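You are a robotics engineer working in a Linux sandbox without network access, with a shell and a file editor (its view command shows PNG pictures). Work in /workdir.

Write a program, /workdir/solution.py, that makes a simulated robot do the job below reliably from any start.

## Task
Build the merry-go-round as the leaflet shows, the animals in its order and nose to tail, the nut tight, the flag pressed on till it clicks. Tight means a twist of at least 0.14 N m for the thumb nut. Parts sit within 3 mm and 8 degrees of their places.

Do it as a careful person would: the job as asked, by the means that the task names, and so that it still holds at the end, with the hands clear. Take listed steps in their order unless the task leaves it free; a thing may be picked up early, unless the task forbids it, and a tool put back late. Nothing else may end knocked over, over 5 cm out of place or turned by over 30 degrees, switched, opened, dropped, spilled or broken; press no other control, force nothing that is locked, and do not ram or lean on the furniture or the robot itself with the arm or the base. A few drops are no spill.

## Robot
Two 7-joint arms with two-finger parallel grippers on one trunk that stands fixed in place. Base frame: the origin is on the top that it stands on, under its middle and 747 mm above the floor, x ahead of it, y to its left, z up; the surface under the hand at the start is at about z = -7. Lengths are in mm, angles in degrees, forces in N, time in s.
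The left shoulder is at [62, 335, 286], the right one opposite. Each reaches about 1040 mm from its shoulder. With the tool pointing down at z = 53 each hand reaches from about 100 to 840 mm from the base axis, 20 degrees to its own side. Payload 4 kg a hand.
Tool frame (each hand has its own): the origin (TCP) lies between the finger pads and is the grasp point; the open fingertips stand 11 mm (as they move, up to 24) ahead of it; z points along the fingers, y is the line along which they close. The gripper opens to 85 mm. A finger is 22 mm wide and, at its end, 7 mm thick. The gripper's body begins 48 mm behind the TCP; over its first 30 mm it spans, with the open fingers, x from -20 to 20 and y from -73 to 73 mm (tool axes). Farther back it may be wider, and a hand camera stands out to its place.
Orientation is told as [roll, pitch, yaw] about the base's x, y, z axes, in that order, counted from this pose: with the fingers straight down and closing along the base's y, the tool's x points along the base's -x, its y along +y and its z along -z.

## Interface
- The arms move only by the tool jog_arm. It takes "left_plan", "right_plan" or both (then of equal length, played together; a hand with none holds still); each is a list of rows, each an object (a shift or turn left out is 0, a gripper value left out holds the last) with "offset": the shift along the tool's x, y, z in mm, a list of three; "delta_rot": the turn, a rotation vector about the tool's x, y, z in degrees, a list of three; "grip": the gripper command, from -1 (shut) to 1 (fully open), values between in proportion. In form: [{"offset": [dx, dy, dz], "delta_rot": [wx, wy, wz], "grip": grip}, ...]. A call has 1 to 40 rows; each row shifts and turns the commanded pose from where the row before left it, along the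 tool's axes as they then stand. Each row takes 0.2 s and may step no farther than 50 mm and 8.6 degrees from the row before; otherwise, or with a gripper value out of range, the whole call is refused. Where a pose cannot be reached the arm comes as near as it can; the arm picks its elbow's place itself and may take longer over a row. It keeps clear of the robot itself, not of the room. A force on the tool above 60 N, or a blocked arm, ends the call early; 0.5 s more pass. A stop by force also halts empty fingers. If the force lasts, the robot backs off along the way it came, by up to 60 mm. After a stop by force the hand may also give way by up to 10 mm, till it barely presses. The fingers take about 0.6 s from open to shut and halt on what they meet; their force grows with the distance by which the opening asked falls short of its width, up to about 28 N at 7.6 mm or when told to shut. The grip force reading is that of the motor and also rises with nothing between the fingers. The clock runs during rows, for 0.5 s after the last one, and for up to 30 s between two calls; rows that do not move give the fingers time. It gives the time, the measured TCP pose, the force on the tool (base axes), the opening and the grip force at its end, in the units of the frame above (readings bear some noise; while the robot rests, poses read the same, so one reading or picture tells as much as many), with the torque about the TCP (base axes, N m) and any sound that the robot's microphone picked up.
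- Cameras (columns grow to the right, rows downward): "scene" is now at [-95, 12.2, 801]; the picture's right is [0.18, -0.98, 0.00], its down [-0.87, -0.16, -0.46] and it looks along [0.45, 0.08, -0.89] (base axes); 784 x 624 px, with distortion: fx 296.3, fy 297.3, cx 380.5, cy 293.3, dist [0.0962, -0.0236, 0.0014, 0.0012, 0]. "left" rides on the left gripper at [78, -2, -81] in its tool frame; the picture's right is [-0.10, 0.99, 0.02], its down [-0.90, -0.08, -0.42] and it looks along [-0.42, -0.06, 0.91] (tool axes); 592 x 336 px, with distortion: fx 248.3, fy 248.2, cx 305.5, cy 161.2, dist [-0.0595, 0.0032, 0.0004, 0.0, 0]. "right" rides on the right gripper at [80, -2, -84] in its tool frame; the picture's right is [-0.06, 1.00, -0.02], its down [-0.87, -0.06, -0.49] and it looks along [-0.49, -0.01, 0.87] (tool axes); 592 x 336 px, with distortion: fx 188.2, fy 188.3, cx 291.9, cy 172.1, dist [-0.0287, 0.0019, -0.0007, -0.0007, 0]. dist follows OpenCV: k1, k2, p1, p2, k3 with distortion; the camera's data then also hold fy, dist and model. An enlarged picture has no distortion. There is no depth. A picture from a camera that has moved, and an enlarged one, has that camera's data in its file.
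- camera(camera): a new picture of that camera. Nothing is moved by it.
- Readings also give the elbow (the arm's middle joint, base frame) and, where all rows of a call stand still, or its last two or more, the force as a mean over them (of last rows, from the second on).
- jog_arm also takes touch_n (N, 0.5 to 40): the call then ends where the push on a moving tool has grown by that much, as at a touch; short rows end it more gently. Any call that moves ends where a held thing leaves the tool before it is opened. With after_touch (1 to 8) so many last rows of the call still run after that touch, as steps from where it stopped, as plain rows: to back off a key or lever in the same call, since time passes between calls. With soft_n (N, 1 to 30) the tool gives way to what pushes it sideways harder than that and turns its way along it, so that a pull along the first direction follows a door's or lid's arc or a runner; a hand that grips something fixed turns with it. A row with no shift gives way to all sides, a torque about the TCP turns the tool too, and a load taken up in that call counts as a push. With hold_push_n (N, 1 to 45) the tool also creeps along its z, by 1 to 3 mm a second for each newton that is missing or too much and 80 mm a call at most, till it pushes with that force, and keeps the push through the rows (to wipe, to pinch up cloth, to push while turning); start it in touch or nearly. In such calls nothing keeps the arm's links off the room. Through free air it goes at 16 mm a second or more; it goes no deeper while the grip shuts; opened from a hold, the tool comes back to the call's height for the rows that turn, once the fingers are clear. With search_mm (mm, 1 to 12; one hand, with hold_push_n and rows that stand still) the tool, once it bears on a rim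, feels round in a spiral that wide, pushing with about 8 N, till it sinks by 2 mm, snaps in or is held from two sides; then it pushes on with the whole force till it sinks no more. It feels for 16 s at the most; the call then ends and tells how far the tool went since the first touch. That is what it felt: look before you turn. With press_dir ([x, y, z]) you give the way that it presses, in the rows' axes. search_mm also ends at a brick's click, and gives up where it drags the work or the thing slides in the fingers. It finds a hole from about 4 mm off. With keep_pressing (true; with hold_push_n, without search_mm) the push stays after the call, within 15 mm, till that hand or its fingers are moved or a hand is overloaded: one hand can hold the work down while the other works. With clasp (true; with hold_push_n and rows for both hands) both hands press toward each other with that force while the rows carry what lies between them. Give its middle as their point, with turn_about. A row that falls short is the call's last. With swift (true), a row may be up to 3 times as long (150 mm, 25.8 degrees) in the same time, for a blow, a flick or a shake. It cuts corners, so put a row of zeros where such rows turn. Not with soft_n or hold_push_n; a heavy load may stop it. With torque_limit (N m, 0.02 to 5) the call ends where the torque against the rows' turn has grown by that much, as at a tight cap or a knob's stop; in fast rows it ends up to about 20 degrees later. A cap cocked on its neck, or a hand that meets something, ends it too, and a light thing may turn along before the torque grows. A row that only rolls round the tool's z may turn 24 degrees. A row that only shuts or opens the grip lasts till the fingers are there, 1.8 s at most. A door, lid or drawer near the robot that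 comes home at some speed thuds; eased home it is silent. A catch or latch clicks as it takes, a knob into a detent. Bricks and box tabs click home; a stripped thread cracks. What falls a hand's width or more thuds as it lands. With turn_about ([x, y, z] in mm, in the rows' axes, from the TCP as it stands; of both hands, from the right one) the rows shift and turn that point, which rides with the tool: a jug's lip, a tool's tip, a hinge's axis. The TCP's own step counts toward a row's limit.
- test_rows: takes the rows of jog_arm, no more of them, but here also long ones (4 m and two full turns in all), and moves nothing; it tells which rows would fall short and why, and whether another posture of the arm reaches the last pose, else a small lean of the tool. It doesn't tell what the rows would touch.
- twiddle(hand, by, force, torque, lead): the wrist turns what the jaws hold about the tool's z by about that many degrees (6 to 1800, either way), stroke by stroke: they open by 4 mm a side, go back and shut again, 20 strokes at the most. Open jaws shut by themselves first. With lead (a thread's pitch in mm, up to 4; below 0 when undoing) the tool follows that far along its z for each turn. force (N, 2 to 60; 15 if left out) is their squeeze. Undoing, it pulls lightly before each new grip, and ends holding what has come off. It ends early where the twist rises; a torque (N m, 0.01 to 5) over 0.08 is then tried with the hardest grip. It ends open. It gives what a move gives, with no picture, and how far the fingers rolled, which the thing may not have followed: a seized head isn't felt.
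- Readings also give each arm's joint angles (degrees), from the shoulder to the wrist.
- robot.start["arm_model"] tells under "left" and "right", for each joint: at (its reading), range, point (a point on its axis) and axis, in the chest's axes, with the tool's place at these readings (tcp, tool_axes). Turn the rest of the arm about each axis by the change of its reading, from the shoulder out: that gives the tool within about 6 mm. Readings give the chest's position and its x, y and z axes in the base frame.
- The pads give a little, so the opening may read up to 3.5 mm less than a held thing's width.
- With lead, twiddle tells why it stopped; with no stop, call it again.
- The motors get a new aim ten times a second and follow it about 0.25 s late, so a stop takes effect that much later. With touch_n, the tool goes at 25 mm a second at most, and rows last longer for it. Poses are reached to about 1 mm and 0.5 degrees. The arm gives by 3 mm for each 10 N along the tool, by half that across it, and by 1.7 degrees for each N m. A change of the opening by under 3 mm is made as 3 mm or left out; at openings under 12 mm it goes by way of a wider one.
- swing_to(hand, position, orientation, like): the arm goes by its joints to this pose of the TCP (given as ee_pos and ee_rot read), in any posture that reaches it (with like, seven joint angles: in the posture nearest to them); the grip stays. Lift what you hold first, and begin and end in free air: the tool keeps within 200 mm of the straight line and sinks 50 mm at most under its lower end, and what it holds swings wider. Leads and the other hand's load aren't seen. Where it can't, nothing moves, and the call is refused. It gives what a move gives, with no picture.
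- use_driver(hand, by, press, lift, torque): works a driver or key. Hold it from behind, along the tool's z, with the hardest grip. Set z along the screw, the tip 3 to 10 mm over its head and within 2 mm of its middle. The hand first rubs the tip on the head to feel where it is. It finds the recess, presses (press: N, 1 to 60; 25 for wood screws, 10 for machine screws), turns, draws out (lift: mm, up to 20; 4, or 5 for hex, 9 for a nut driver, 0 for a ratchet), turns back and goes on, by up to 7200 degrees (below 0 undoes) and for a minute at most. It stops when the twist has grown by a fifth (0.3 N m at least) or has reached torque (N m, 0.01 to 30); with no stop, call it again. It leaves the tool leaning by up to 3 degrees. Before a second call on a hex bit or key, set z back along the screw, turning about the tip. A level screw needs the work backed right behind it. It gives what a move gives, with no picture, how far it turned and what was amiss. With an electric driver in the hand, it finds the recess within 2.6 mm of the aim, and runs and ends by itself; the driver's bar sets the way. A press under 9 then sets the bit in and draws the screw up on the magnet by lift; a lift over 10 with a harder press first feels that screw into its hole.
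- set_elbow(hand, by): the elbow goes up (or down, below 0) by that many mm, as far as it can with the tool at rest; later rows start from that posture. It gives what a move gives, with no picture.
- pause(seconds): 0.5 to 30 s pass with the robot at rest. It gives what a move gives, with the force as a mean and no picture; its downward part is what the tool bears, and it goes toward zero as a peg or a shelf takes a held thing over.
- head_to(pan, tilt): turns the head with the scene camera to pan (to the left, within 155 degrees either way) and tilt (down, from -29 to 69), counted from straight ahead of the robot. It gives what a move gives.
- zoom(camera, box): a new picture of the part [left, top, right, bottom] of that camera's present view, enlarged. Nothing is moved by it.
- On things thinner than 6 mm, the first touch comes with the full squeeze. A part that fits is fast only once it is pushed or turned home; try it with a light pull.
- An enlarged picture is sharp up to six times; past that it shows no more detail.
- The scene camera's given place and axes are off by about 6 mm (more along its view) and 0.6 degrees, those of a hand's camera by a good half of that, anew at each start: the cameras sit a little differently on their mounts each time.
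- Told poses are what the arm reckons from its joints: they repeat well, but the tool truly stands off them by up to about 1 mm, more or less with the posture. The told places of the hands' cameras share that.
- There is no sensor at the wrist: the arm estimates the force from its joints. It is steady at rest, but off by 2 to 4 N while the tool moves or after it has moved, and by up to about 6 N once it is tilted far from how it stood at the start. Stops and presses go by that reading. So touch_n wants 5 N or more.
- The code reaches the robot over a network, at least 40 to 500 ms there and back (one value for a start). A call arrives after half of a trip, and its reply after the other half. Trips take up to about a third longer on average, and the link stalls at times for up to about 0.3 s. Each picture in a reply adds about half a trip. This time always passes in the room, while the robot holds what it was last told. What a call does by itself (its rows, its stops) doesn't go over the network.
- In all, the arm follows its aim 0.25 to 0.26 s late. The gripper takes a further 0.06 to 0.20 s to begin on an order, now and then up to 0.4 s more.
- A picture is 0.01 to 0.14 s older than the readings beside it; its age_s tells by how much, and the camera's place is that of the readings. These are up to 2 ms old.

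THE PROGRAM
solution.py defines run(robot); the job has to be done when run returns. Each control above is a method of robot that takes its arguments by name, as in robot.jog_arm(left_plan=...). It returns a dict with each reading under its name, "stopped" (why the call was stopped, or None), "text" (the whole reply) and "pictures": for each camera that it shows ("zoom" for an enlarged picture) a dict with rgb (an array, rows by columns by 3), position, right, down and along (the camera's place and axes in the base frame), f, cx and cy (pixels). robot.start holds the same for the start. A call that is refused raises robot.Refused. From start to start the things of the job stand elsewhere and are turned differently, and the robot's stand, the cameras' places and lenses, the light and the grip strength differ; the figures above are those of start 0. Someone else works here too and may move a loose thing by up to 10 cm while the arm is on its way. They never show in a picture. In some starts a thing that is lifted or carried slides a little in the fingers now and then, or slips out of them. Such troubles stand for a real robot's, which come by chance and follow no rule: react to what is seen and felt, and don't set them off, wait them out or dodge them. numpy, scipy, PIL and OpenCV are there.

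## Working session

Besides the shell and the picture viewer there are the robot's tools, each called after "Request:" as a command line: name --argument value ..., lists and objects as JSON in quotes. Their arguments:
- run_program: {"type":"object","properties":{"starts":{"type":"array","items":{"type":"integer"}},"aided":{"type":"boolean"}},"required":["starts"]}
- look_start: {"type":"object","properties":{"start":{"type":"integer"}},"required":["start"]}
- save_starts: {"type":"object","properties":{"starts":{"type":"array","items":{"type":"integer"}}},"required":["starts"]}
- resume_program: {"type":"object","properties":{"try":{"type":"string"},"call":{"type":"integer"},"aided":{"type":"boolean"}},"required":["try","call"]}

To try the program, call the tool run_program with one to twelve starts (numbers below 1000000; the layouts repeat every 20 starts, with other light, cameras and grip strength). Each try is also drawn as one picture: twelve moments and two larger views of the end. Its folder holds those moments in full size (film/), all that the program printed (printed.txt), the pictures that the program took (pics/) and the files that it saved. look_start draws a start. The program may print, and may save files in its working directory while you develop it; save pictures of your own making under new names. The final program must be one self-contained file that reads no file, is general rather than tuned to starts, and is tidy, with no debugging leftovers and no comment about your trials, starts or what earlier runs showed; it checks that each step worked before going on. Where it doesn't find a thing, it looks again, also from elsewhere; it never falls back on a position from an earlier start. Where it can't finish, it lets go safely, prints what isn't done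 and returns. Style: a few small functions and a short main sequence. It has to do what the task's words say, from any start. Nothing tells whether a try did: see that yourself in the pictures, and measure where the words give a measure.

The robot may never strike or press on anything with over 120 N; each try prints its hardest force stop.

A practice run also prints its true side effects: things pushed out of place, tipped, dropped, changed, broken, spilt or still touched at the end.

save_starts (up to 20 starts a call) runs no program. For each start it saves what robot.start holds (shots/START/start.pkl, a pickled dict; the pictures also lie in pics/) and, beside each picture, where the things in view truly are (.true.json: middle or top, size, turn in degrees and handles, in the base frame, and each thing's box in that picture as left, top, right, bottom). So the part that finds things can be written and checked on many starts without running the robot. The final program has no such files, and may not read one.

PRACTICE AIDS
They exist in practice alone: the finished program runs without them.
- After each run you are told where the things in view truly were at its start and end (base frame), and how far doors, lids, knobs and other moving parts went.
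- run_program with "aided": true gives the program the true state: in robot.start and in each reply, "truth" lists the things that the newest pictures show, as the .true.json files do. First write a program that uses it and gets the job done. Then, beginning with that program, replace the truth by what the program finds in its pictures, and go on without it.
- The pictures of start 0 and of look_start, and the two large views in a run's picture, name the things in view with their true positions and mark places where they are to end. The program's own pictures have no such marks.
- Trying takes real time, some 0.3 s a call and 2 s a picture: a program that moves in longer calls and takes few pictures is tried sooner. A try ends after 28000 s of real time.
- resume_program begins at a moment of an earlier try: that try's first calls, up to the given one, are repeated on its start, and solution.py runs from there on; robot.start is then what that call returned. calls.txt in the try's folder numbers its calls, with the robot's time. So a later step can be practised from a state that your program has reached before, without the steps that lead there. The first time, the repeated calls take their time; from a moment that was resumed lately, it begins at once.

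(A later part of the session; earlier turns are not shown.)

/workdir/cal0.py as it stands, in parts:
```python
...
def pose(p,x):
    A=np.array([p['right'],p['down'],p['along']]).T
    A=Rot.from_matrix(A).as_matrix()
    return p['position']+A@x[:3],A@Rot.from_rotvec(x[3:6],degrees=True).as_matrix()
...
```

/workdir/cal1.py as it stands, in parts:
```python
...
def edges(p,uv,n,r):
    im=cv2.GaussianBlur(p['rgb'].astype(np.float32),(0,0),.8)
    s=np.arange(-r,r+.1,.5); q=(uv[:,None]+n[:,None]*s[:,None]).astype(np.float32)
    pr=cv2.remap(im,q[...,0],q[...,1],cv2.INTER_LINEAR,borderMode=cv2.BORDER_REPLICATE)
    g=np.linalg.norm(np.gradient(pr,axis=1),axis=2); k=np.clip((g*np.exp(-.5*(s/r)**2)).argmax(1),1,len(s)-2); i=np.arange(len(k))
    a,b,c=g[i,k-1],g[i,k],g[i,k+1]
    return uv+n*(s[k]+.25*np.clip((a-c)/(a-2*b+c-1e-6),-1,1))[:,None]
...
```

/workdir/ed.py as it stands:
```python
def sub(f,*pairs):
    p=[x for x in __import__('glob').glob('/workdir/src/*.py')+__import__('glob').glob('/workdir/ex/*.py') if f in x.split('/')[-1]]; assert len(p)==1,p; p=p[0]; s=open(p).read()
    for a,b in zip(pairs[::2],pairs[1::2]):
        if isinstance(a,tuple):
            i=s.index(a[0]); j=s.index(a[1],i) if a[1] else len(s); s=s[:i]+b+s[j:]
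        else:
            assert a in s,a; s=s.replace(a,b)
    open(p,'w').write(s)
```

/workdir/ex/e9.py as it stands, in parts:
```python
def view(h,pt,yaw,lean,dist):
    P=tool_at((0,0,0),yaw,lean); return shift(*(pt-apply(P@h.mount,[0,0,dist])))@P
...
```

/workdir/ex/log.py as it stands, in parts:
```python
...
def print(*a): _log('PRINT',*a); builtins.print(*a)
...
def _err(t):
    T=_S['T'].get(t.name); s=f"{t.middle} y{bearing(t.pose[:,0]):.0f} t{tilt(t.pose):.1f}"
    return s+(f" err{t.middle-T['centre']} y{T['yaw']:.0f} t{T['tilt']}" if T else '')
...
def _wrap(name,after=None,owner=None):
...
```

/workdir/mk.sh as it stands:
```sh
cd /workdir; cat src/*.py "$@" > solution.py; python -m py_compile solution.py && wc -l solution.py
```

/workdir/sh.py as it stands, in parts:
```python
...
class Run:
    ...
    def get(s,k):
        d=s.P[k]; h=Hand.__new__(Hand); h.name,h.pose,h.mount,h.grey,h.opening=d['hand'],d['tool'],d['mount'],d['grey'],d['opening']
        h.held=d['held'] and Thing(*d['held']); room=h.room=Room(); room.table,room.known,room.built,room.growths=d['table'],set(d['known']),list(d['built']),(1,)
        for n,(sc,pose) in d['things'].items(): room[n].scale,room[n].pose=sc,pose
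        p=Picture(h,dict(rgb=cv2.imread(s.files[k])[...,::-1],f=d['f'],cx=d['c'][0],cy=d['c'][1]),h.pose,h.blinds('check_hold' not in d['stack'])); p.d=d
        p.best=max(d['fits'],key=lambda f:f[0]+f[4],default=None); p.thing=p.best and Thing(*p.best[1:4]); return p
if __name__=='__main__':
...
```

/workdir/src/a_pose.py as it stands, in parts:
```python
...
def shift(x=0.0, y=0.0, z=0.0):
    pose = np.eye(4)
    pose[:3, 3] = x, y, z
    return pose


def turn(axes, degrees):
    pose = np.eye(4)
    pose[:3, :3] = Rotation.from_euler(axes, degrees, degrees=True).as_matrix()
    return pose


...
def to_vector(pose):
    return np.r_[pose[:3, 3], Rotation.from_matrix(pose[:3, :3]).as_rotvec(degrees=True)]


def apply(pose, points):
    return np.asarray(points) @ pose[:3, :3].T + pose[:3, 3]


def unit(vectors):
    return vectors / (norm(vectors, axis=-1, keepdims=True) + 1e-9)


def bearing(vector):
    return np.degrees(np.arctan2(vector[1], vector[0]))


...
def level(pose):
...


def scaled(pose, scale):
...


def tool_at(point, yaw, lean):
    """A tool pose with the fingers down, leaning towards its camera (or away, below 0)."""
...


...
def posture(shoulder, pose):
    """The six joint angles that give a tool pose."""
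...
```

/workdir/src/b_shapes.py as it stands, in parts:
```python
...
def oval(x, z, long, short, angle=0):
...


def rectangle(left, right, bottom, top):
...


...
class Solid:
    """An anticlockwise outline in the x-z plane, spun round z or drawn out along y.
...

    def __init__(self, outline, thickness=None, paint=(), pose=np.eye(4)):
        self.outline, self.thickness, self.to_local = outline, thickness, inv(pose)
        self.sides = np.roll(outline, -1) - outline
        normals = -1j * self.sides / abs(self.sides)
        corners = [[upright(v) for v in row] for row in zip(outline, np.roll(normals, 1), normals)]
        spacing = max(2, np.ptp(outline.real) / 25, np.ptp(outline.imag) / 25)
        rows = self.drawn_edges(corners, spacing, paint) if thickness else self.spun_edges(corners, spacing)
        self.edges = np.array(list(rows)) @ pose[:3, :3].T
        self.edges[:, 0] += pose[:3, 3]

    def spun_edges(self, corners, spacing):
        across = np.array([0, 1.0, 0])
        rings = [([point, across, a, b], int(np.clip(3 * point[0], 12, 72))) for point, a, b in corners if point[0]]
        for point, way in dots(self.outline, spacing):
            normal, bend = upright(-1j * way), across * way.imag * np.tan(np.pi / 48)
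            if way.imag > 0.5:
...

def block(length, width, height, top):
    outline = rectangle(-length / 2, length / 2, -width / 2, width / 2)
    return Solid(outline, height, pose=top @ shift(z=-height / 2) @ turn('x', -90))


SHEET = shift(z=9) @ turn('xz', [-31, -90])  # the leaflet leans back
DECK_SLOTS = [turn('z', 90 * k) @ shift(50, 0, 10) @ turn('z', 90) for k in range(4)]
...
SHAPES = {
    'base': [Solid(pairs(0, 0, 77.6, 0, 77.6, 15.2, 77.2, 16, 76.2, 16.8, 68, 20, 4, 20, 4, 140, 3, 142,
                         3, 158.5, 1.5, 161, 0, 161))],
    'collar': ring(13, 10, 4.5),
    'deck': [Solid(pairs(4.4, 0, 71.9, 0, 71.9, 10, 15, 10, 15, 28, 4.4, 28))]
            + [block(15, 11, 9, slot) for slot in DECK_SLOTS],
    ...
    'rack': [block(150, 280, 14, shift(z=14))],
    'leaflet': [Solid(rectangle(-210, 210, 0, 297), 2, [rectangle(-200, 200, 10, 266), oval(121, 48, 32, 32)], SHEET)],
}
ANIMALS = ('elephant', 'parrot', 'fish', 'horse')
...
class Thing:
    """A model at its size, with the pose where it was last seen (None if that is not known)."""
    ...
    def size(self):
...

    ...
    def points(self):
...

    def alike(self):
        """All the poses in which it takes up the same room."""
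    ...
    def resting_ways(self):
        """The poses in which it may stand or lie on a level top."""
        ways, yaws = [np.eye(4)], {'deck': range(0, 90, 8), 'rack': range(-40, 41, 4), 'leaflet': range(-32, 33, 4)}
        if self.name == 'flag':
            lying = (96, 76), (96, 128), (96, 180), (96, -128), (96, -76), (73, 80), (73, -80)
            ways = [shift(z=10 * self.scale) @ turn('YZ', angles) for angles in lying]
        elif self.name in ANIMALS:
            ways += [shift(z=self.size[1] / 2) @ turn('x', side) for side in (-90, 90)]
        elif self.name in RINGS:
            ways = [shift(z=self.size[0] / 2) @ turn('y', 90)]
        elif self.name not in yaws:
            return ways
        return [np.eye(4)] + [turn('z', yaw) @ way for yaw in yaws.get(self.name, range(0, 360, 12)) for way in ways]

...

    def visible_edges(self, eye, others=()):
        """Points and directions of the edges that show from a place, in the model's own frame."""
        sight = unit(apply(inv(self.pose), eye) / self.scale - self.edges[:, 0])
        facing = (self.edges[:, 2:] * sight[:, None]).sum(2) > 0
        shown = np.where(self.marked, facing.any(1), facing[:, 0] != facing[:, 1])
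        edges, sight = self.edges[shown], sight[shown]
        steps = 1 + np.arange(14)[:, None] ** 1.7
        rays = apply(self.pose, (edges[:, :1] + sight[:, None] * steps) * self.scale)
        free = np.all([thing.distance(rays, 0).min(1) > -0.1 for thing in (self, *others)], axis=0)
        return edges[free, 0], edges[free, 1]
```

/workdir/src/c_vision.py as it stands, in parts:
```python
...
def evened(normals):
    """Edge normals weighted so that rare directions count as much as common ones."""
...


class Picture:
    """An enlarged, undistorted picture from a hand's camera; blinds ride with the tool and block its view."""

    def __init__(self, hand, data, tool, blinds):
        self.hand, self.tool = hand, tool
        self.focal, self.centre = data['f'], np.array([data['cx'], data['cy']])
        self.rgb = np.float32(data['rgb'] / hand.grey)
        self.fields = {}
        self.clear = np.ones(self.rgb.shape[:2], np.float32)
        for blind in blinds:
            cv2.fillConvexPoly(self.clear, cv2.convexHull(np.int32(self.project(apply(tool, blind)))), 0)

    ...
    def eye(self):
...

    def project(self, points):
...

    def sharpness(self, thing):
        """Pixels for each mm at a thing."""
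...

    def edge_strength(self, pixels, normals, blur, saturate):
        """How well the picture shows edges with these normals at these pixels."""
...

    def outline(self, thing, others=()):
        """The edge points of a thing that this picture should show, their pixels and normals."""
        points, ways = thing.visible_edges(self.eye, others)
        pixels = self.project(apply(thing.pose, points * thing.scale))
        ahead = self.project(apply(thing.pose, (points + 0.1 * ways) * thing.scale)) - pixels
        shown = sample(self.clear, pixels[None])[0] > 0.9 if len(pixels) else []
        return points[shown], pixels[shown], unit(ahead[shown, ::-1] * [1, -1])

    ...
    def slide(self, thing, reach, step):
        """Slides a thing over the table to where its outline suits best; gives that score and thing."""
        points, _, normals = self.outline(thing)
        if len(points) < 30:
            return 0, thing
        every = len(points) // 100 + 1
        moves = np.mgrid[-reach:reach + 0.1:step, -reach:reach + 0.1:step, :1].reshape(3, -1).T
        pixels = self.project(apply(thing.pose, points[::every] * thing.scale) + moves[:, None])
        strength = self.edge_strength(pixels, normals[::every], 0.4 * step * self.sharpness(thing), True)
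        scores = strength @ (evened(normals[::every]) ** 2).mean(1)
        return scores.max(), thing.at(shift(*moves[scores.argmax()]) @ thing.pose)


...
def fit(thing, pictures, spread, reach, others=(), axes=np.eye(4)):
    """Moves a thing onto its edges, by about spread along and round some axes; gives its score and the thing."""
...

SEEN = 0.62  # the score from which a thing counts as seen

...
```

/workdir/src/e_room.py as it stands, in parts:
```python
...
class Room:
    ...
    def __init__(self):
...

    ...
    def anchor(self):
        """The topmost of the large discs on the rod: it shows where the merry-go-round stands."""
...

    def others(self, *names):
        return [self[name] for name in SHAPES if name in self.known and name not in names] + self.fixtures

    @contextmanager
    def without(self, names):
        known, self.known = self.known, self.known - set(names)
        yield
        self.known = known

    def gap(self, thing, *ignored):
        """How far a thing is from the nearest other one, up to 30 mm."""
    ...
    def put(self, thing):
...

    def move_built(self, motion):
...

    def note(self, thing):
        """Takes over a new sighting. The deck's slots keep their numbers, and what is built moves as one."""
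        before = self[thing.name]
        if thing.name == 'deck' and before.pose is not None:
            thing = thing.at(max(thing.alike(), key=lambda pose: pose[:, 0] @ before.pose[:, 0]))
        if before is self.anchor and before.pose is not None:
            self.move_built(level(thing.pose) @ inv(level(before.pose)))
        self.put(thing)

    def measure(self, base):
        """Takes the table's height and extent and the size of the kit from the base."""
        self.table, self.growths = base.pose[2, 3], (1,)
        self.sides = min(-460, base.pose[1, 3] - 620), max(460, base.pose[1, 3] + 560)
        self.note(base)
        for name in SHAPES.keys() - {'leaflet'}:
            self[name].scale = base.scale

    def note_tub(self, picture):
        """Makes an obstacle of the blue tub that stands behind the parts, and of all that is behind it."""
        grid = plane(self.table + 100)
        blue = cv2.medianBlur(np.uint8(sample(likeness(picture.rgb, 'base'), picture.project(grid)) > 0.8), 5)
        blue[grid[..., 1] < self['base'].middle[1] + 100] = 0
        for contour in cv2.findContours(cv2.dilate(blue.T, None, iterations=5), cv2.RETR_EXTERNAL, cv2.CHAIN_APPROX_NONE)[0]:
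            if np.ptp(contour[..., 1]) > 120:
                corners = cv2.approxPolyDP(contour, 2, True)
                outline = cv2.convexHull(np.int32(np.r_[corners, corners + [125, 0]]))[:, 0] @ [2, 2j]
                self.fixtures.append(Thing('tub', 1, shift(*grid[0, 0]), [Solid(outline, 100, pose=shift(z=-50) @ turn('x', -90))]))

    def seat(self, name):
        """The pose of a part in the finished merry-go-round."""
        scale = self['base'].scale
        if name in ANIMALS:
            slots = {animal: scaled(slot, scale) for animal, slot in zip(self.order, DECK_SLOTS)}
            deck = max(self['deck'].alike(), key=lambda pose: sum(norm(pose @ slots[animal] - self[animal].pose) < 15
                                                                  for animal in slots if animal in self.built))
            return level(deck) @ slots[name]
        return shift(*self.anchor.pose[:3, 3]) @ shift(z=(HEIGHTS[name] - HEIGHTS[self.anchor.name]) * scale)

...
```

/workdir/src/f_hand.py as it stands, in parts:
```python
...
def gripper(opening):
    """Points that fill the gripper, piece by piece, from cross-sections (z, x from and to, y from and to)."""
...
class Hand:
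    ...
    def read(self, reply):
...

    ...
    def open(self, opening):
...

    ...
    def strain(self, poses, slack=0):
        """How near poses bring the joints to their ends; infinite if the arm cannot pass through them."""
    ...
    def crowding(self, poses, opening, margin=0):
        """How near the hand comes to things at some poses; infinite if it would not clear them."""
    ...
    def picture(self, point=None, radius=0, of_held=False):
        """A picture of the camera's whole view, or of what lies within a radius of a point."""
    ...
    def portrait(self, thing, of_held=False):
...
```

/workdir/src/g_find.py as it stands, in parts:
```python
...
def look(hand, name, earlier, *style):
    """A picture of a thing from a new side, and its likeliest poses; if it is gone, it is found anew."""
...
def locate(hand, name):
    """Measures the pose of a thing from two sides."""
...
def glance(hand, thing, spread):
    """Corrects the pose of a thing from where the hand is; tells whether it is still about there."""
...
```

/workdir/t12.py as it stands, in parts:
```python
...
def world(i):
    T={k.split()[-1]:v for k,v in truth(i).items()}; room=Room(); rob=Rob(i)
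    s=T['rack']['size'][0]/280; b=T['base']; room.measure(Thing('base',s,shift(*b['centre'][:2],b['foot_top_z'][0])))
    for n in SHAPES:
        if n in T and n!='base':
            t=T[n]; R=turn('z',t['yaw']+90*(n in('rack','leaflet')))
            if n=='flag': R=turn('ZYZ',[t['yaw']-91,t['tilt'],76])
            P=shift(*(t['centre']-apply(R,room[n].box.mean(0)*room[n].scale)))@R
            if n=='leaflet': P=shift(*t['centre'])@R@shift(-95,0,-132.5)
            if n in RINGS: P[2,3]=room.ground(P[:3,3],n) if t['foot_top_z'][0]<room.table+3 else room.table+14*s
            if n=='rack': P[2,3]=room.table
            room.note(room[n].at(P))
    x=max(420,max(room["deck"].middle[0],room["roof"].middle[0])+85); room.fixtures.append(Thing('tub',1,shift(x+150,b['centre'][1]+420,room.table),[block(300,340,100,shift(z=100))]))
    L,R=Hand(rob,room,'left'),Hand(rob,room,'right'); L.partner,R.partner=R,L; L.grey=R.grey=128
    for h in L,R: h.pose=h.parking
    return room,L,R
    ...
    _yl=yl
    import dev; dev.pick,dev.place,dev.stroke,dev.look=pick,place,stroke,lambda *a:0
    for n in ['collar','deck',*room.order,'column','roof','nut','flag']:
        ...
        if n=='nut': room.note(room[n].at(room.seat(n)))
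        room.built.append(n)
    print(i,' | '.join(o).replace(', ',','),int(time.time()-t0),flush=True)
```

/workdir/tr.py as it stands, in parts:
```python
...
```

```bash
cd /workdir && tail -1 runs/027_start15/log.txt && python - <<'EOF'
from ed import sub
sub('b_shapes',
'''    def __init__(self, outline, thickness=None, paint=(), pose=np.eye(4)):
        self.outline, self.thickness, self.to_local = outline, thickness, inv(pose)
''','''    def __init__(self, outline, thickness=None, paint=()):
        self.outline, self.thickness, self.to_local = outline, thickness, np.eye(4)
''',
'''        self.edges = np.array(list(rows)) @ pose[:3, :3].T
        self.edges[:, 0] += pose[:3, 3]
''','''        self.edges = np.array(list(rows))

    def at(self, pose):
        other = copy(self)
        other.to_local, other.edges = self.to_local @ inv(pose), self.edges @ pose[:3, :3].T
        other.edges[:, 0] += pose[:3, 3]
        return other
''',
"Solid(outline, height, pose=top @ shift(z=-height / 2) @ turn('x', -90))","slab(outline, height).at(top)",
'''def block(length, width, height, top):
    outline = rectangle(-length / 2, length / 2, -width / 2, width / 2)
    return slab(outline, height).at(top)
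''','''def slab(outline, height):
    """An outline in the x-y plane, drawn out downwards."""
    return Solid(outline, height).at(shift(z=-height / 2) @ turn('x', -90))


def block(length, width, height, top):
    return slab(rectangle(-length / 2, length / 2, -width / 2, width / 2), height).at(top)
''',
"oval(121, 48, 32, 32)], SHEET)]","oval(121, 48, 32, 32)]).at(SHEET)]",
'''    def visible_edges(self, eye, others=()):
        """Points and directions of the edges that show from a place, in the model's own frame."""''',
'''    def visible_edges(self, eye, others=(), most=2000):
        """Points and directions of at most so many edges that show from a place, in the model's own frame."""''',
'''        shown = np.where(self.marked, facing.any(1), facing[:, 0] != facing[:, 1])
''','''        shown = np.flatnonzero(np.where(self.marked, facing.any(1), facing[:, 0] != facing[:, 1]))
        shown = shown[np.linspace(0, len(shown) - 1, min(most, len(shown)), dtype=int)]
''',
'''            ways += [shift(z=self.size[1] / 2) @ turn('x', side) for side in (-90, 90)]
''','''            fallen = turn('x', -90), turn('x', 90), turn('y', -56), turn('y', 63)
            ways += [shift(z=-self.at(way).points[:, 2].min()) @ way for way in fallen]
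''')
sub('c_vision',
'''    def outline(self, thing, others=()):''','''    def outline(self, thing, others=(), most=2000):''',
'''thing.visible_edges(self.eye, others)
''','''thing.visible_edges(self.eye, others, most)
''',
('''        points, _, normals = self.outline(thing)
        if len(points) < 30''','''        return scores.max()'''),'''        points, _, normals = self.outline(thing, most=200)
        if len(points) < 30:
            return 0, thing
        moves = np.mgrid[-reach:reach + 0.1:step, -reach:reach + 0.1:step, :1].reshape(3, -1).T
        pixels = self.project(apply(thing.pose, points * thing.scale) + moves[:, None])
        strength = self.edge_strength(pixels, normals, 0.4 * step * self.sharpness(thing), True)
        scores = strength @ (evened(normals) ** 2).mean(1)
''',
'''blinds ride with the tool and block its view."""''','''blinds are clouds of points that block its view."""''',
'''np.int32(self.project(apply(tool, blind)))''','''np.int32(self.project(blind))''',
'''SEEN = 0.62''','''def nudge(thing, picture, reach, others=()):
    """Like fit, but only shifts the thing, and only across the line of sight."""
    sight = unit(thing.middle - picture.eye)
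    axes = turn('ZY', [bearing(sight), np.degrees(np.arccos(sight[2]))])
    return fit(thing, [picture], (2, 2, 0, 0, 0, 0), reach, others, axes)


SEEN = 0.62''')
sub('e_room',
"[Solid(outline, 100, pose=shift(z=-50) @ turn('x', -90))]","[slab(outline, 100)]",
('''    def note(self, thing):''','''    def measure'''),'''    def note(self, thing):
        """Takes over a new sighting; what is built moves as one."""
        if thing.name == self.anchor.name and self.anchor.pose is not None:
            self.move_built(level(thing.pose) @ inv(level(self.anchor.pose)))
        self.put(thing)

''',
('''            slots = {animal''','''        return shift(*self.anchor.pose'''),'''            return level(self['deck'].pose) @ scaled(DECK_SLOTS[self.order.index(name)], scale)
''',
'''    def others(self, *names):
        return [self[name] for name in SHAPES if name in self.known and name not in names] + self.fixtures
''','''    def others(self, *names):
        """All that is known but the named things; the animals that are built in count as a part of the deck."""
        names += tuple(name for name in self.built if name in ANIMALS)
        return [self[name] for name in SHAPES if name in self.known and name not in names] + self.fixtures

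    def count_built(self, name, built):
        self.built = [part for part in self.built if part != name] + [name] * built
        riders = [SHAPES[animal][0].at(slot) for animal, slot in zip(self.order, DECK_SLOTS) if animal in self.built]
        self.things['deck'] = Thing('deck', self['deck'].scale, self['deck'].pose, SHAPES['deck'] + riders)
''')
EOF
grep -n "deck" src/*.py | cut -c1-190
```

```text
1918     END cpu 328 pics 331 calls 979
src/b_shapes.py:108:    'deck': [Solid(pairs(4.4, 0, 71.9, 0, 71.9, 10, 15, 10, 15, 28, 4.4, 28))]
src/b_shapes.py:139:    'base': (223, 70, (0, 0, 18)), 'collar': (46, 12, (0, 0, 7)), 'deck': (46, 65, (0, 0, 10)),
src/b_shapes.py:156:        if name in ('base', 'deck'):  # their striped rims show edges that the models do not have
src/b_shapes.py:182:        if self.name == 'deck':
src/b_shapes.py:192:        ways, yaws = [np.eye(4)], {'deck': range(0, 90, 8), 'rack': range(-40, 41, 4), 'leaflet': range(-32, 33, 4)}
src/c_vision.py:105:    pale = {'rack': 0.05, 'collar': 0.35, 'deck': 0.35, 'fish': 0.4}.get(name, 0.15)
src/e_room.py:5:HEIGHTS = {'base': 0, 'collar': 20, 'deck': 30, 'column': 58, 'roof': 102, 'nut': 134, 'flag': 150}
src/e_room.py:31:        return self[[name for name in self.built if name in ('base', 'deck', 'roof')][-1]]
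src/e_room.py:34:        """All that is known but the named things; the animals that are built in count as a part of the deck."""
src/e_room.py:41:        self.things['deck'] = Thing('deck', self['deck'].scale, self['deck'].pose, SHAPES['deck'] + riders)
src/e_room.py:90:            return level(self['deck'].pose) @ scaled(DECK_SLOTS[self.order.index(name)], scale)
src/e_room.py:98:            if top.name in ('rack', 'base', 'deck', 'roof') and name not in ('rack', 'base', 'leaflet'):
src/g_find.py:110:    spun = [thing.at(thing.pose @ turn('z', yaw)) for yaw in (range(-42, 46, 3) if thing.name == 'deck' else [0])]
src/h_build.py:18:    'deck': [(shift(z=13) @ turn('z', yaw), 30) for yaw in range(0, 90, 18)],
src/h_build.py:36:        for yaw, lean, play in product((0,) if len(poses) == 18 or thing.name == 'deck' else (0, 180), LEANS, (14, 6)):
src/h_build.py:192:    """The first of some angles by which a hand can turn the deck, with that hand and its tool poses."""
src/h_build.py:193:    room, axis = hand.room, hand.room['deck'].pose[:3, 3]
src/h_build.py:194:    rim = apply(room['deck'].pose, np.array([60, 0, 10]) * room['deck'].scale)
src/h_build.py:205:def turn_deck(hand, name, options):
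src/h_build.py:206:    """Turns the deck, if that is worth it, so that an animal's slot comes to where it is easiest to get at."""
src/h_build.py:207:    room, axis, costs = hand.room, hand.room['deck'].pose[:3, 3], {}
src/h_build.py:215:        stroke(hand, 'deck', arc)
src/h_build.py:226:        turn_deck(hand, name, options)
src/h_build.py:228:    if name == 'deck':
src/m_main.py:23:    search(right, 'deck', 'roof', 'rack', 'column', *ANIMALS, 'collar', 'nut', 'flag')
src/m_main.py:88:        steps = [(mount, name) for name in ('collar', 'deck', *room.order, 'column', *room.order, 'roof', 'nut')]
```

```bash
cd /workdir && python - <<'EOF'
from ed import sub
sub('b_shapes',
'''        if self.name in (*ANIMALS, 'rack', 'leaflet'):
''','''        if self.name in (*ANIMALS, 'rack', 'leaflet') or self.solids != SHAPES[self.name]:
''', "'deck': range(0, 90, 8)","'deck': range(0, 360, 4)")
sub('f_hand',
('''        walls = min(y''','''        gaps += [thing'''),'''        walls = np.minimum(y - self.room.sides[0], self.room.sides[1] - y) + np.r_[[margin] * len(own), [99] * len(load)]
        parked = self.partner.parking[:3, 3]
        gaps = [walls, z - self.room.table, np.maximum(self.side * (y - parked[1]) - 60, parked[2] - 30 - z)]
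''',
('''    def blinds(self''','''        size = np.array(self.lens'''),'''    def blinds(self, pose, with_held=True, depth=83):
        """The front pieces of the gripper at a pose, and what it holds, as clouds of points."""
        pieces = [piece for piece in gripper(round(self.opening)) if piece[:, 2].min() > -depth]
        return [apply(pose, piece) for piece in pieces + ([self.held.points] if self.held and with_held else [])]

    def picture(self, point=None, radius=0, blinds=None):
        """A picture of the camera's whole view, or of what lies within a radius of a point."""
''',
"self.blinds(not of_held))","blinds or self.blinds(self.pose))",
'''    def portrait(self, thing, of_held=False):
        return self.picture(thing.middle, thing.size.max() / 2 + 18, of_held)''','''    def portrait(self, thing, blinds=None):
        return self.picture(thing.middle, thing.size.max() / 2 + 18, blinds)''')
sub('g_find',"hand.blinds())","hand.blinds(pose))",
'''    spun = [thing.at(thing.pose @ turn('z', yaw)) for yaw in (range(-42, 46, 3) if thing.name == 'deck' else [0])]
    _, slid = max((picture.slide(guess, 6, 1.5) for guess in spun), key=itemgetter(0))
    score, seen = max((fit(guess, [picture], spread, 2, others) for guess in (thing, slid)), key=itemgetter(0))
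''','''    spin = 180 // len(thing.alike()) if thing.name == 'deck' else 0
    slid = sorted((picture.slide(thing.at(thing.pose @ turn('z', yaw)), 6, 1.5) for yaw in range(-spin, spin + 1, 3)),
                  key=itemgetter(0))
    score, seen = max((fit(guess, [picture], spread, 2, others) for _, guess in [(0, thing)] + slid[-3:]), key=itemgetter(0))
''',
'''def spot(hand''','''def post(hand):
    """A parking pose from which the camera looks across at the merry-go-round."""
    aside = np.array([110, 300 * hand.side, 0])
    return tool_at(hand.room['base'].middle + aside + [0, 0, 230], bearing(-aside), 30)


def spot(hand''')
sub('h_build',
('def check_hold(hand):','def check_holder'),'''def side_view(hand, held):
    """A picture of a held thing from the other hand, set right by where that one sees the merry-go-round."""
    room, partner = hand.room, hand.partner
    partner.open(85)
    blinds = partner.blinds(partner.pose) + hand.blinds(hand.pose, False, 130)
    score, seen = nudge(room.anchor, partner.portrait(room.anchor, blinds), 3, room.others(room.anchor.name) + [held])
    picture = partner.portrait(held, blinds)
    if score > SEEN:
        picture.tool = shift(*(room.anchor.middle - seen.middle)) @ picture.tool
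    return picture


def check_hold(hand):
    """Looks from both hands how the held thing sits between the fingers: it may have slid or swung."""
    held, pads = hand.held.at(hand.pose @ hand.held.pose), hand.pose @ shift(z=18)
    pictures = hand.portrait(held, hand.blinds(hand.pose, False)), side_view(hand, held)
    slid = [held.at(shift(z=z) @ pads @ shift(x) @ turn('y', swing) @ inv(pads) @ held.pose)
            for x, z, swing in product((-3, 0, 3), range(-22, 5, 2), range(-24, 25, 6))]
    slid.sort(key=lambda guess: sum(picture.slide(guess, 0, 2)[0] for picture in pictures))
    fits = [fit(guess, pictures, (1.5, 0.5, 1.5, 0.7, 3, 0.7), 2, hand.room.others(), hand.pose) for guess in [held] + slid[-8:]]
    _, best = max(fits, key=lambda pair: pair[0] - norm(pair[1].middle - held.middle) / 150)
    score, seen = nudge(best, pictures[0], 1)
    if score > SEEN - 0.1:
        hand.held = seen.at(inv(hand.pose) @ seen.pose)


''',
"(3, 3, 0.5, 0, 0, 2)","(3, 3, 0, 0, 0, 2)","(1, 1, 0.1, 0, 0, 1)","(1, 1, 0, 0, 0, 1)",
'''        for part in room.built[2:]:
            look(hand, part, [])
''','''        locate(hand, 'deck')
''')
sub('m_main',
'''    room.built = [part for part in room.built if part != name]
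''','''    room.count_built(name, False)
''','''        room.built.append(name)
''','''        room.count_built(name, True)
''', "lead=1.5","lead=1.25",
''' 'collar', 'nut', 'flag')
''',''' 'collar', 'nut', 'flag')
    left.parking, right.parking = post(left), post(right)
''', " + [(is_seated, name) for name in room.order]","")
sub('log', "if f.name not in('g','_picture','portrait','<genexpr>')","if f.name not in('g','_picture','portrait','<genexpr>')",
'''_wrap('check_hold',lambda r,h:f"{_best()} {_P[-1]['fits'][0][0]:.2f} d{to_vector(inv(_P[-1]['held'][2])@h.held.pose)} {_err(h.held.at(h.pose@h.held.pose))}")''',
'''_wrap('check_hold',lambda r,h:f"p{len(_P)-3} own{_P[-3]['fits'][-1][0]:.2f} both{_P[-1]['fits'][0][0]:.2f}>{_best()[-4:]} fix{_P[-2]['fits'][0][0]:.2f}{(h.room.anchor.pose-_P[-2]['fits'][0][3])[:3,3]} d{to_vector(inv(_P[-3]['held'][2])@h.held.pose)} {_err(h.held.at(h.pose@h.held.pose))}")''',
"_S['T']={t['name'].split()[-1]:t for t in r.get('truth',[])}; return r","_S['T']={**_S['T'],**{t['name'].split()[-1]:t for t in r.get('truth',[])}}; return r\n            _S['T']={}",
"len(_P)>330","len(_P)>400")
EOF
python - <<'EOF'
s=open('/workdir/sh.py').read()
s=s.replace("h.blinds('check_hold' not in d['stack'])","h.blinds(h.pose,'check_hold' not in d['stack'])").replace("        p=Picture(h,","        room.order=['horse','elephant','parrot','fish']; room.count_built('x',False)\n        p=Picture(h,").replace("p.best and Thing(*p.best[1:4])","p.best and room[p.best[1]].at(p.best[3])")
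open('/workdir/sh.py','w').write(s)
s=open('/workdir/t12.py').read()
s=s.replace("for h in L,R: h.pose=h.parking","for h in L,R: h.pose=h.parking=post(h)").replace("room.built.append(n)","room.count_built(n,True)").replace("dev.look=","dev.locate=")
open('/workdir/t12.py','w').write(s)
EOF
cat > t26.py <<'EOF'
from t12 import *
for i in (2,6,16,11,9):
    room,L,R=world(i); print(i,[(posture(h.shoulder,h.parking).round(),round(h.strain([h.parking]),1),round(h.crowding([h.parking],85,10),1)) for h in (L,R)])
from sh import Run
r=Run(27,15)
for k in (78,115,118,127,131,143,149,153,171,177,186,199):
    p=r.get(k); h=p.hand; h.portrait=lambda *a:p; T=p.d['truth']['deck']; t0=time.time()
    d=h.room['deck']; d=d.at(shift(z=h.room.table+30*d.scale+.4-d.pose[2,3])@level(d.pose))
    ok=glance(h,d,(3,3,0,0,0,2)); t=h.room['deck']; print(k,ok,len(t.solids),round(p.score(t,h.room.others('deck')),2),(t.pose[:2,3]-T['centre'][:2]).round(1),round((bearing(t.pose[:,0])-T['yaw'])%360,1),round(time.time()-t0,1))
EOF
python t26.py | sed 's/np.float64//g; s/array//g'
```

```text
2 [(([ -5.,  11., 103., -30.,  77., -65.]), (0.1), (0.1)), (([-36.,  22.,  88.,  16.,  96.,  32.]), (0.3), (0.1))]
6 [(([ 39.,  13., 101., -15.,  92., -28.]), (0.2), (0.2)), (([  2.,   2., 114.,  29.,  76.,  61.]), (0.2), (0.1))]
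16 [(([ 24.,  22.,  89., -21.,  91., -43.]), (0.2), (0.2)), (([-7., 18., 95., 27., 83., 56.]), (0.1), (0.1))]
11 [(([  4.,  11., 105., -28.,  79., -57.]), (0.1), (0.2)), (([-30.,  17.,  96.,  19.,  91.,  37.]), (0.2), (0.1))]
9 [(([ 30.,  17.,  94., -19.,  92., -36.]), (0.2), (0.2)), (([ -3.,  10., 104.,  28.,  80.,  58.]), (0.1), (0.1))]
78 True 6 0.81 [-0.1  0.3] 89.8 1.1
115 True 8 0.77 [-0.  -0.1] 89.6 2.1
118 True 8 0.79 [-0.1 -0.1] 90.2 2.5
127 True 8 0.82 [-0.6  0.7] 90.1 2.5
131 True 8 0.68 [0.7 0.3] 89.7 2.1
143 True 9 0.82 [-0.1  0.4] 89.9 2.7
149 True 8 0.87 [0. 1.] 89.8 1.9
153 True 8 0.68 [0.2 0.6] 89.8 2.4
171 True 8 0.71 [ 0. -0.] 89.4 2.0
177 True 8 0.66 [-0.   0.1] 89.4 2.0
186 True 8 0.83 [0.7 0.5] 89.6 2.1
199 True 8 0.83 [-0.2  0.8] 89.6 2.8
```

```bash
cd /workdir && python - <<'EOF'
from ed import sub
sub('h_build','''    """By the flanks, or by nose and tail if it lies on its side."""
    return ([(shift(along, 0, 14), 10) for along in (-16, -10, 10, 16)]
''','''    """By the flanks if it stands or has tipped onto an end; by nose and tail if it lies on its side."""
    return ([(shift(along, 0, 14), 10) for along in (-16, -10, 10, 16)]
            + [(shift(6 * end, 0, 25) @ turn('y', -60 * end), 10) for end in (-1, 1)]
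''')
EOF
bash mk.sh ex/log.py
```

```text
1413 solution.py
```

Request:
run_program --starts '[3,4,6,13,15,19]' --aided true

```text
start 3: the program ran to its end; ended at 106 s after 73 calls; force stops 0; side effects: none; picture: runs/029_start3/film.png
truly, at the start (base frame, mm): merry-go-round base middle [239.0, 60.0, 66.0], turned -92.0 degrees; round deck middle [305.0, 442.0, 13.0], turned 15.0 degrees; cone roof middle [300.0, 289.0, 15.0], turned 61.0 degrees; wooden horse middle [322.0, -193.0, 25.0], turned 172.0 degrees; wooden elephant middle [329.0, -129.0, 22.0], turned 172.0 degrees; wooden parrot middle [314.0, -257.0, 24.0], turned 170.0 degrees; wooden fish middle [305.0, -321.0, 24.0], turned 172.0 degrees; brass collar middle [70.0, -138.0, -3.0], turned 116.0 degrees; wooden column middle [247.0, -197.0, 25.0], turned -86.0 degrees; thumb nut middle [370.0, -256.0, -2.0], turned -9.0 degrees; wooden flag middle [254.0, -373.0, -2.0], turned -26.0 degrees; printed napkin middle [519.0, -368.0, 25.0], its own corners [[557.0, -347.0, -1.0], [529.0, -442.0, 6.0], [442.0, -313.0, 36.0], [519.0, -283.0, -8.0]], 18% lying open; leaflet middle [525.0, 41.0, 125.0], turned -97.0 degrees; plywood rack middle [281.0, -220.0, -2.0], turned -98.0 degrees
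truly, at the end (base frame, mm): merry-go-round base middle [239.0, 60.0, 66.0], turned -92.0 degrees; round deck middle [305.0, 442.0, 13.0], turned 15.0 degrees; cone roof middle [300.0, 289.0, 15.0], turned 61.0 degrees; wooden horse middle [322.0, -193.0, 25.0], turned 172.0 degrees; wooden elephant middle [329.0, -129.0, 22.0], turned 172.0 degrees; wooden parrot middle [314.0, -257.0, 24.0], turned 170.0 degrees; wooden fish middle [305.0, -321.0, 24.0], turned 172.0 degrees; brass collar middle [70.0, -138.0, -3.0], turned 116.0 degrees; wooden column middle [247.0, -197.0, 25.0], turned -86.0 degrees; thumb nut middle [370.0, -256.0, -2.0], turned -9.0 degrees; wooden flag middle [254.0, -373.0, -2.0], turned -26.0 degrees; plywood board middle [312.0, 374.0, -4.0], turned -80.0 degrees; yellow t-shirt middle [562.0, 439.0, 28.0], its own corners (two of the hem, then the upper outer ends) [[642.0, 438.0, -3.0], [569.0, 435.0, -3.0], [520.0, 541.0, -3.0], [612.0, 359.0, -3.0]], the middle of its top edge [480.0, 468.0, 1.0], 20% lying open; leaflet middle [525.0, 41.0, 125.0], turned -97.0 degrees; plastic tub middle [566.0, 448.0, 37.0], turned -94.0 degrees; plywood rack middle [281.0, -220.0, -2.0], turned -98.0 degrees
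Stopped: the leaflet cannot be read.

start 4: the program ran to its end; ended at 1650 s after 592 calls; force stops 0; side effects: none; picture: runs/029_start4/film.png
truly, at the start (base frame, mm): merry-go-round base middle [284.0, 5.0, 85.0], turned -92.0 degrees; round deck middle [306.0, 183.0, 21.0], turned -23.0 degrees; cone roof middle [275.0, 370.0, 23.0], turned 40.0 degrees; wooden horse middle [390.0, -270.0, 37.0], turned -173.0 degrees; wooden elephant middle [401.0, -344.0, 34.0], turned 7.0 degrees; wooden parrot middle [371.0, -121.0, 36.0], turned 7.0 degrees; wooden fish middle [381.0, -196.0, 36.0], turned -173.0 degrees; brass collar middle [218.0, -226.0, 4.0], turned 136.0 degrees; wooden column middle [303.0, -190.0, 37.0], turned 160.0 degrees; thumb nut middle [289.0, -128.0, 21.0], turned -133.0 degrees; wooden flag middle [473.0, -186.0, 6.0], turned 94.0 degrees; leaflet middle [557.0, 23.0, 131.0], turned -80.0 degrees; plywood rack middle [343.0, -238.0, 6.0], turned -83.0 degrees; printed napkin middle [607.0, -384.0, 32.0], its own corners [[642.0, -358.0, 6.0], [628.0, -456.0, 12.0], [524.0, -341.0, 43.0], [595.0, -301.0, -1.0]], 18% lying open; plywood board middle [287.0, 271.0, 3.0], turned -84.0 degrees
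truly, at the end (base frame, mm): merry-go-round base middle [284.0, 5.0, 85.0], turned -92.0 degrees; round deck middle [284.0, 5.0, 46.0], turned -81.0 degrees; cone roof middle [284.0, 5.0, 125.0], turned 59.0 degrees; wooden horse middle [275.0, 58.0, 65.0], turned -171.0 degrees; wooden elephant middle [231.0, -6.0, 62.0], turned -81.0 degrees; wooden parrot middle [291.0, -48.0, 64.0], turned 9.0 degrees; wooden fish middle [336.0, 13.0, 64.0], turned 99.0 degrees; brass collar middle [284.0, 4.0, 26.0], turned 174.0 degrees; wooden column middle [283.0, 5.0, 84.0], turned 162.0 degrees; thumb nut middle [284.0, 5.0, 150.0], turned -140.0 degrees; wooden flag middle [278.0, 3.0, 184.0], turned -160.0 degrees; plywood rack middle [343.0, -238.0, 6.0], turned -83.0 degrees; plywood board middle [287.0, 271.0, 3.0], turned -84.0 degrees; yellow t-shirt middle [532.0, 420.0, 34.0], its own corners (two of the hem, then the upper outer ends) [[611.0, 431.0, 4.0], [539.0, 417.0, 4.0], [475.0, 514.0, 4.0], [593.0, 348.0, 4.0]], the middle of its top edge [447.0, 436.0, 8.0], 20% lying open; plastic tub middle [534.0, 430.0, 41.0], turned -86.0 degrees; printed napkin middle [607.0, -384.0, 32.0], its own corners [[642.0, -358.0, 6.0], [628.0, -456.0, 12.0], [524.0, -341.0, 43.0], [595.0, -301.0, -1.0]], 18% lying open
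Trying again: the roof slipped out of the fingers.
All done.

start 6: the program ran to its end; ended at 934 s after 587 calls; force stops 0; side effects: none; picture: runs/029_start6/film.png
truly, at the start (base frame, mm): merry-go-round base middle [195.0, 124.0, 68.0], turned -95.0 degrees; round deck middle [195.0, 480.0, 12.0], turned 85.0 degrees; cone roof middle [219.0, 315.0, 14.0], turned 155.0 degrees; wooden horse middle [323.0, -145.0, 25.0], turned -176.0 degrees; wooden elephant middle [330.0, -212.0, 23.0], turned 4.0 degrees; wooden parrot middle [314.0, -12.0, 24.0], turned 4.0 degrees; wooden fish middle [319.0, -78.0, 24.0], turned 7.0 degrees; brass collar middle [169.0, -299.0, -4.0], turned -74.0 degrees; wooden column middle [243.0, -102.0, 25.0], turned 91.0 degrees; thumb nut middle [312.0, 59.0, -3.0], turned 11.0 degrees; wooden flag middle [152.0, -192.0, 3.0], turned 104.0 degrees; leaflet middle [492.0, 124.0, 124.0], turned -81.0 degrees; printed napkin middle [529.0, -267.0, 24.0], its own corners [[565.0, -242.0, -1.0], [549.0, -340.0, 5.0], [447.0, -223.0, 35.0], [519.0, -184.0, -9.0]], 18% lying open; plywood rack middle [283.0, -114.0, -2.0], turned -86.0 degrees; plywood board middle [242.0, 411.0, -5.0], turned -83.0 degrees
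truly, at the end (base frame, mm): merry-go-round base middle [138.0, 141.0, 68.0], turned -114.0 degrees; round deck middle [138.0, 141.0, 33.0], turned -131.0 degrees; cone roof middle [219.0, 315.0, 14.0], turned 155.0 degrees; wooden horse middle [362.0, -144.0, 20.0], turned -170.0 degrees; wooden elephant middle [330.0, -212.0, 23.0], turned 4.0 degrees; wooden parrot middle [314.0, -12.0, 24.0], turned 4.0 degrees; wooden fish middle [319.0, -78.0, 24.0], turned 7.0 degrees; wooden column middle [243.0, -102.0, 25.0], turned 91.0 degrees; thumb nut middle [312.0, 59.0, -3.0], turned 11.0 degrees; wooden flag middle [152.0, -192.0, 3.0], turned 104.0 degrees; plywood rack middle [283.0, -114.0, -2.0], turned -86.0 degrees; printed napkin middle [529.0, -267.0, 24.0], its own corners [[565.0, -242.0, -1.0], [549.0, -340.0, 5.0], [447.0, -223.0, 35.0], [519.0, -184.0, -9.0]], 18% lying open; plywood board middle [242.0, 411.0, -5.0], turned -83.0 degrees; leaflet middle [492.0, 124.0, 124.0], turned -81.0 degrees; yellow t-shirt middle [473.0, 539.0, 27.0], its own corners (two of the hem, then the upper outer ends) [[552.0, 548.0, -3.0], [481.0, 535.0, -3.0], [419.0, 634.0, -4.0], [532.0, 465.0, -4.0]], the middle of its top edge [388.0, 557.0, 0.0], 20% lying open; plastic tub middle [476.0, 548.0, 38.0], turned -87.0 degrees
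Trying again: the horse slipped out of the fingers.
Trying again: the horse cannot be made out.
Trying again: the horse cannot be made out.
Trying again: the horse cannot be made out.
CRASH ", line 819, in spot
    picture = hand.picture(guesses[0].middle, room[name].size.max() / 2 + reach + 8)
  File "solution.py", line 1383, in _picture
    if len(_P)>400: raise SystemError('too many pictures')
                    ^^^^^^^^^^^^^^^^^^^^^^^^^^^^^^^^^^^^^^
SystemError: too many pictures

start 13: the program ran to its end; ended at 1506 s after 602 calls; force stops 0; side effects: none; picture: runs/029_start13/film.png
truly, at the start (base frame, mm): merry-go-round base middle [286.0, 43.0, 75.0], turned -83.0 degrees; round deck middle [324.0, 430.0, 22.0], turned 152.0 degrees; cone roof middle [299.0, 223.0, 23.0], turned -130.0 degrees; wooden horse middle [406.0, -189.0, 34.0], turned -172.0 degrees; wooden elephant middle [426.0, -318.0, 31.0], turned 8.0 degrees; wooden parrot middle [397.0, -124.0, 32.0], turned 9.0 degrees; wooden fish middle [416.0, -253.0, 32.0], turned -172.0 degrees; brass collar middle [443.0, -30.0, 5.0], turned -101.0 degrees; wooden column middle [350.0, -193.0, 34.0], turned -179.0 degrees; thumb nut middle [500.0, -315.0, 6.0], turned 0.0 degrees; wooden flag middle [298.0, -74.0, 6.0], turned -155.0 degrees; leaflet middle [569.0, 60.0, 133.0], turned -85.0 degrees; plywood rack middle [374.0, -226.0, 6.0], turned -82.0 degrees; printed napkin middle [628.0, -344.0, 33.0], its own corners [[663.0, -317.0, 7.0], [650.0, -415.0, 14.0], [545.0, -302.0, 44.0], [616.0, -260.0, 0.0]], 18% lying open; plywood board middle [333.0, 327.0, 4.0], turned -82.0 degrees
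truly, at the end (base frame, mm): merry-go-round base middle [284.0, 39.0, 75.0], turned -83.0 degrees; round deck middle [284.0, 39.0, 41.0], turned 176.0 degrees; cone roof middle [284.0, 39.0, 110.0], turned -132.0 degrees; wooden horse middle [286.0, 86.0, 58.0], turned 177.0 degrees; wooden elephant middle [237.0, 40.0, 55.0], turned -94.0 degrees; wooden parrot middle [279.0, -8.0, 57.0], turned -2.0 degrees; wooden fish middle [330.0, 35.0, 56.0], turned 86.0 degrees; brass collar middle [283.0, 39.0, 23.0], turned 79.0 degrees; wooden column middle [283.0, 39.0, 75.0], turned -177.0 degrees; thumb nut middle [284.0, 39.0, 132.0], turned -46.0 degrees; wooden flag middle [278.0, 39.0, 162.0], turned -173.0 degrees; plywood rack middle [374.0, -226.0, 6.0], turned -82.0 degrees; plywood board middle [333.0, 327.0, 4.0], turned -82.0 degrees; yellow t-shirt middle [546.0, 460.0, 36.0], its own corners (two of the hem, then the upper outer ends) [[625.0, 472.0, 5.0], [553.0, 457.0, 5.0], [489.0, 554.0, 5.0], [608.0, 389.0, 5.0]], the middle of its top edge [461.0, 476.0, 9.0], 20% lying open; plastic tub middle [548.0, 470.0, 44.0], turned -85.0 degrees; printed napkin middle [628.0, -344.0, 33.0], its own corners [[663.0, -317.0, 7.0], [650.0, -415.0, 14.0], [545.0, -302.0, 44.0], [616.0, -260.0, 0.0]], 18% lying open
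All done.

start 15: the program ran to its end; ended at 1706 s after 663 calls; force stops 0; side effects: none; picture: runs/029_start15/film.png
truly, at the start (base frame, mm): merry-go-round base middle [263.0, -51.0, 73.0], turned -99.0 degrees; round deck middle [365.0, 308.0, 17.0], turned -62.0 degrees; cone roof middle [325.0, 138.0, 19.0], turned 141.0 degrees; wooden horse middle [353.0, -324.0, 30.0], turned -175.0 degrees; wooden elephant middle [361.0, -391.0, 27.0], turned 5.0 degrees; wooden parrot middle [341.0, -189.0, 29.0], turned 5.0 degrees; wooden fish middle [347.0, -256.0, 28.0], turned -175.0 degrees; brass collar middle [225.0, -507.0, 0.0], turned 1.0 degrees; wooden column middle [276.0, -266.0, 30.0], turned -162.0 degrees; thumb nut middle [252.0, -318.0, 15.0], turned -76.0 degrees; wooden flag middle [381.0, -365.0, 15.0], turned -69.0 degrees; leaflet middle [552.0, -58.0, 128.0], turned -105.0 degrees; printed napkin middle [530.0, -474.0, 28.0], its own corners [[569.0, -455.0, 3.0], [537.0, -549.0, 9.0], [456.0, -416.0, 40.0], [534.0, -390.0, -5.0]], 18% lying open; plywood rack middle [312.0, -293.0, 2.0], turned -85.0 degrees
truly, at the end (base frame, mm): merry-go-round base middle [263.0, -53.0, 73.0], turned -97.0 degrees; round deck middle [263.0, -52.0, 38.0], turned 98.0 degrees; cone roof middle [264.0, -53.0, 109.0], turned 135.0 degrees; wooden horse middle [256.0, -5.0, 55.0], turned -171.0 degrees; wooden elephant middle [216.0, -61.0, 52.0], turned -82.0 degrees; wooden parrot middle [269.0, -100.0, 54.0], turned 7.0 degrees; wooden fish middle [311.0, -46.0, 53.0], turned 97.0 degrees; thumb nut middle [263.0, -53.0, 131.0], turned -156.0 degrees; wooden flag middle [257.0, -53.0, 162.0], turned -172.0 degrees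; plywood board middle [360.0, 244.0, -1.0], turned -87.0 degrees; plywood rack middle [306.0, -296.0, 2.0], turned -87.0 degrees; printed napkin middle [530.0, -474.0, 28.0], its own corners [[569.0, -455.0, 3.0], [537.0, -549.0, 9.0], [456.0, -416.0, 40.0], [534.0, -390.0, -5.0]], 18% lying open; yellow t-shirt middle [607.0, 331.0, 31.0], its own corners (two of the hem, then the upper outer ends) [[687.0, 326.0, 1.0], [614.0, 326.0, 1.0], [569.0, 434.0, 1.0], [654.0, 248.0, 1.0]], the middle of its top edge [526.0, 363.0, 4.0], 20% lying open; plastic tub middle [612.0, 339.0, 44.0], turned -96.0 degrees; leaflet middle [552.0, -58.0, 128.0], turned -105.0 degrees
Trying again: the flag does not go home.
All done.

start 19: the program ran to its end; ended at 911 s after 367 calls; force stops 0; side effects: mgr elephant is still touched; picture: runs/029_start19/film.png
truly, at the start (base frame, mm): merry-go-round base middle [258.0, -72.0, 72.0], turned -89.0 degrees; round deck middle [325.0, 136.0, 18.0], turned 116.0 degrees; cone roof middle [342.0, 349.0, 20.0], turned 179.0 degrees; wooden horse middle [320.0, -473.0, 30.0], turned -5.0 degrees; wooden elephant middle [344.0, -279.0, 28.0], turned 172.0 degrees; wooden parrot middle [338.0, -344.0, 29.0], turned 172.0 degrees; wooden fish middle [329.0, -409.0, 29.0], turned 172.0 degrees; brass collar middle [267.0, -200.0, 2.0], turned 5.0 degrees; wooden column middle [276.0, -319.0, 30.0], turned -8.0 degrees; thumb nut middle [334.0, -231.0, 3.0], turned -23.0 degrees; wooden flag middle [177.0, -212.0, 3.0], turned -151.0 degrees; leaflet middle [536.0, -113.0, 129.0], turned -95.0 degrees; printed napkin middle [524.0, -525.0, 30.0], its own corners [[563.0, -505.0, 4.0], [531.0, -599.0,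 10.0], [450.0, -467.0, 41.0], [528.0, -440.0, -3.0]], 18% lying open; plywood rack middle [296.0, -371.0, 3.0], turned -98.0 degrees; plywood board middle [367.0, 195.0, 1.0], turned -97.0 degrees; yellow t-shirt middle [600.0, 280.0, 33.0], its own corners (two of the hem, then the upper outer ends) [[680.0, 276.0, 2.0], [607.0, 275.0, 2.0], [562.0, 383.0, 2.0], [647.0, 198.0, 2.0]], the middle of its top edge [519.0, 312.0, 6.0], 20% lying open
truly, at the end (base frame, mm): merry-go-round base middle [258.0, -72.0, 72.0], turned -89.0 degrees; round deck middle [259.0, -73.0, 38.0], turned 162.0 degrees; cone roof middle [342.0, 349.0, 20.0], turned 179.0 degrees; wooden horse middle [303.0, -87.0, 55.0], turned 72.0 degrees; wooden elephant middle [212.0, -64.0, 81.0], turned -108.0 degrees; wooden parrot middle [339.0, -344.0, 29.0], turned 172.0 degrees; wooden fish middle [330.0, -409.0, 29.0], turned 172.0 degrees; wooden column middle [277.0, -319.0, 30.0], turned -8.0 degrees; thumb nut middle [334.0, -231.0, 3.0], turned -23.0 degrees; wooden flag middle [177.0, -212.0, 3.0], turned -151.0 degrees; plywood board middle [367.0, 195.0, 1.0], turned -97.0 degrees; leaflet middle [536.0, -113.0, 129.0], turned -95.0 degrees; plywood rack middle [297.0, -371.0, 3.0], turned -98.0 degrees; yellow t-shirt middle [600.0, 280.0, 33.0], its own corners (two of the hem, then the upper outer ends) [[680.0, 276.0, 2.0], [607.0, 275.0, 2.0], [562.0, 383.0, 2.0], [647.0, 198.0, 2.0]], the middle of its top edge [519.0, 312.0, 6.0], 20% lying open; plastic tub middle [604.0, 289.0, 44.0], turned -96.0 degrees
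Trying again: the elephant is no longer where it was.
Trying again: the elephant is no longer where it was.
Trying again: the elephant is no longer where it was.
Trying again: the right hand has no clear way.
Trying again: the right hand has no clear way.
Trying again: the right hand has no clear way.
Trying again: the right hand has no clear way.
Trying again: the right hand has no clear way.
Not done: mount elephant, mount parrot, mount fish, mount column, mount horse, mount elephant, mount parrot, mount fish, mount roof, mount nut, tighten nut, mount flag, press flag
Stopped: the right hand has no clear way.
```

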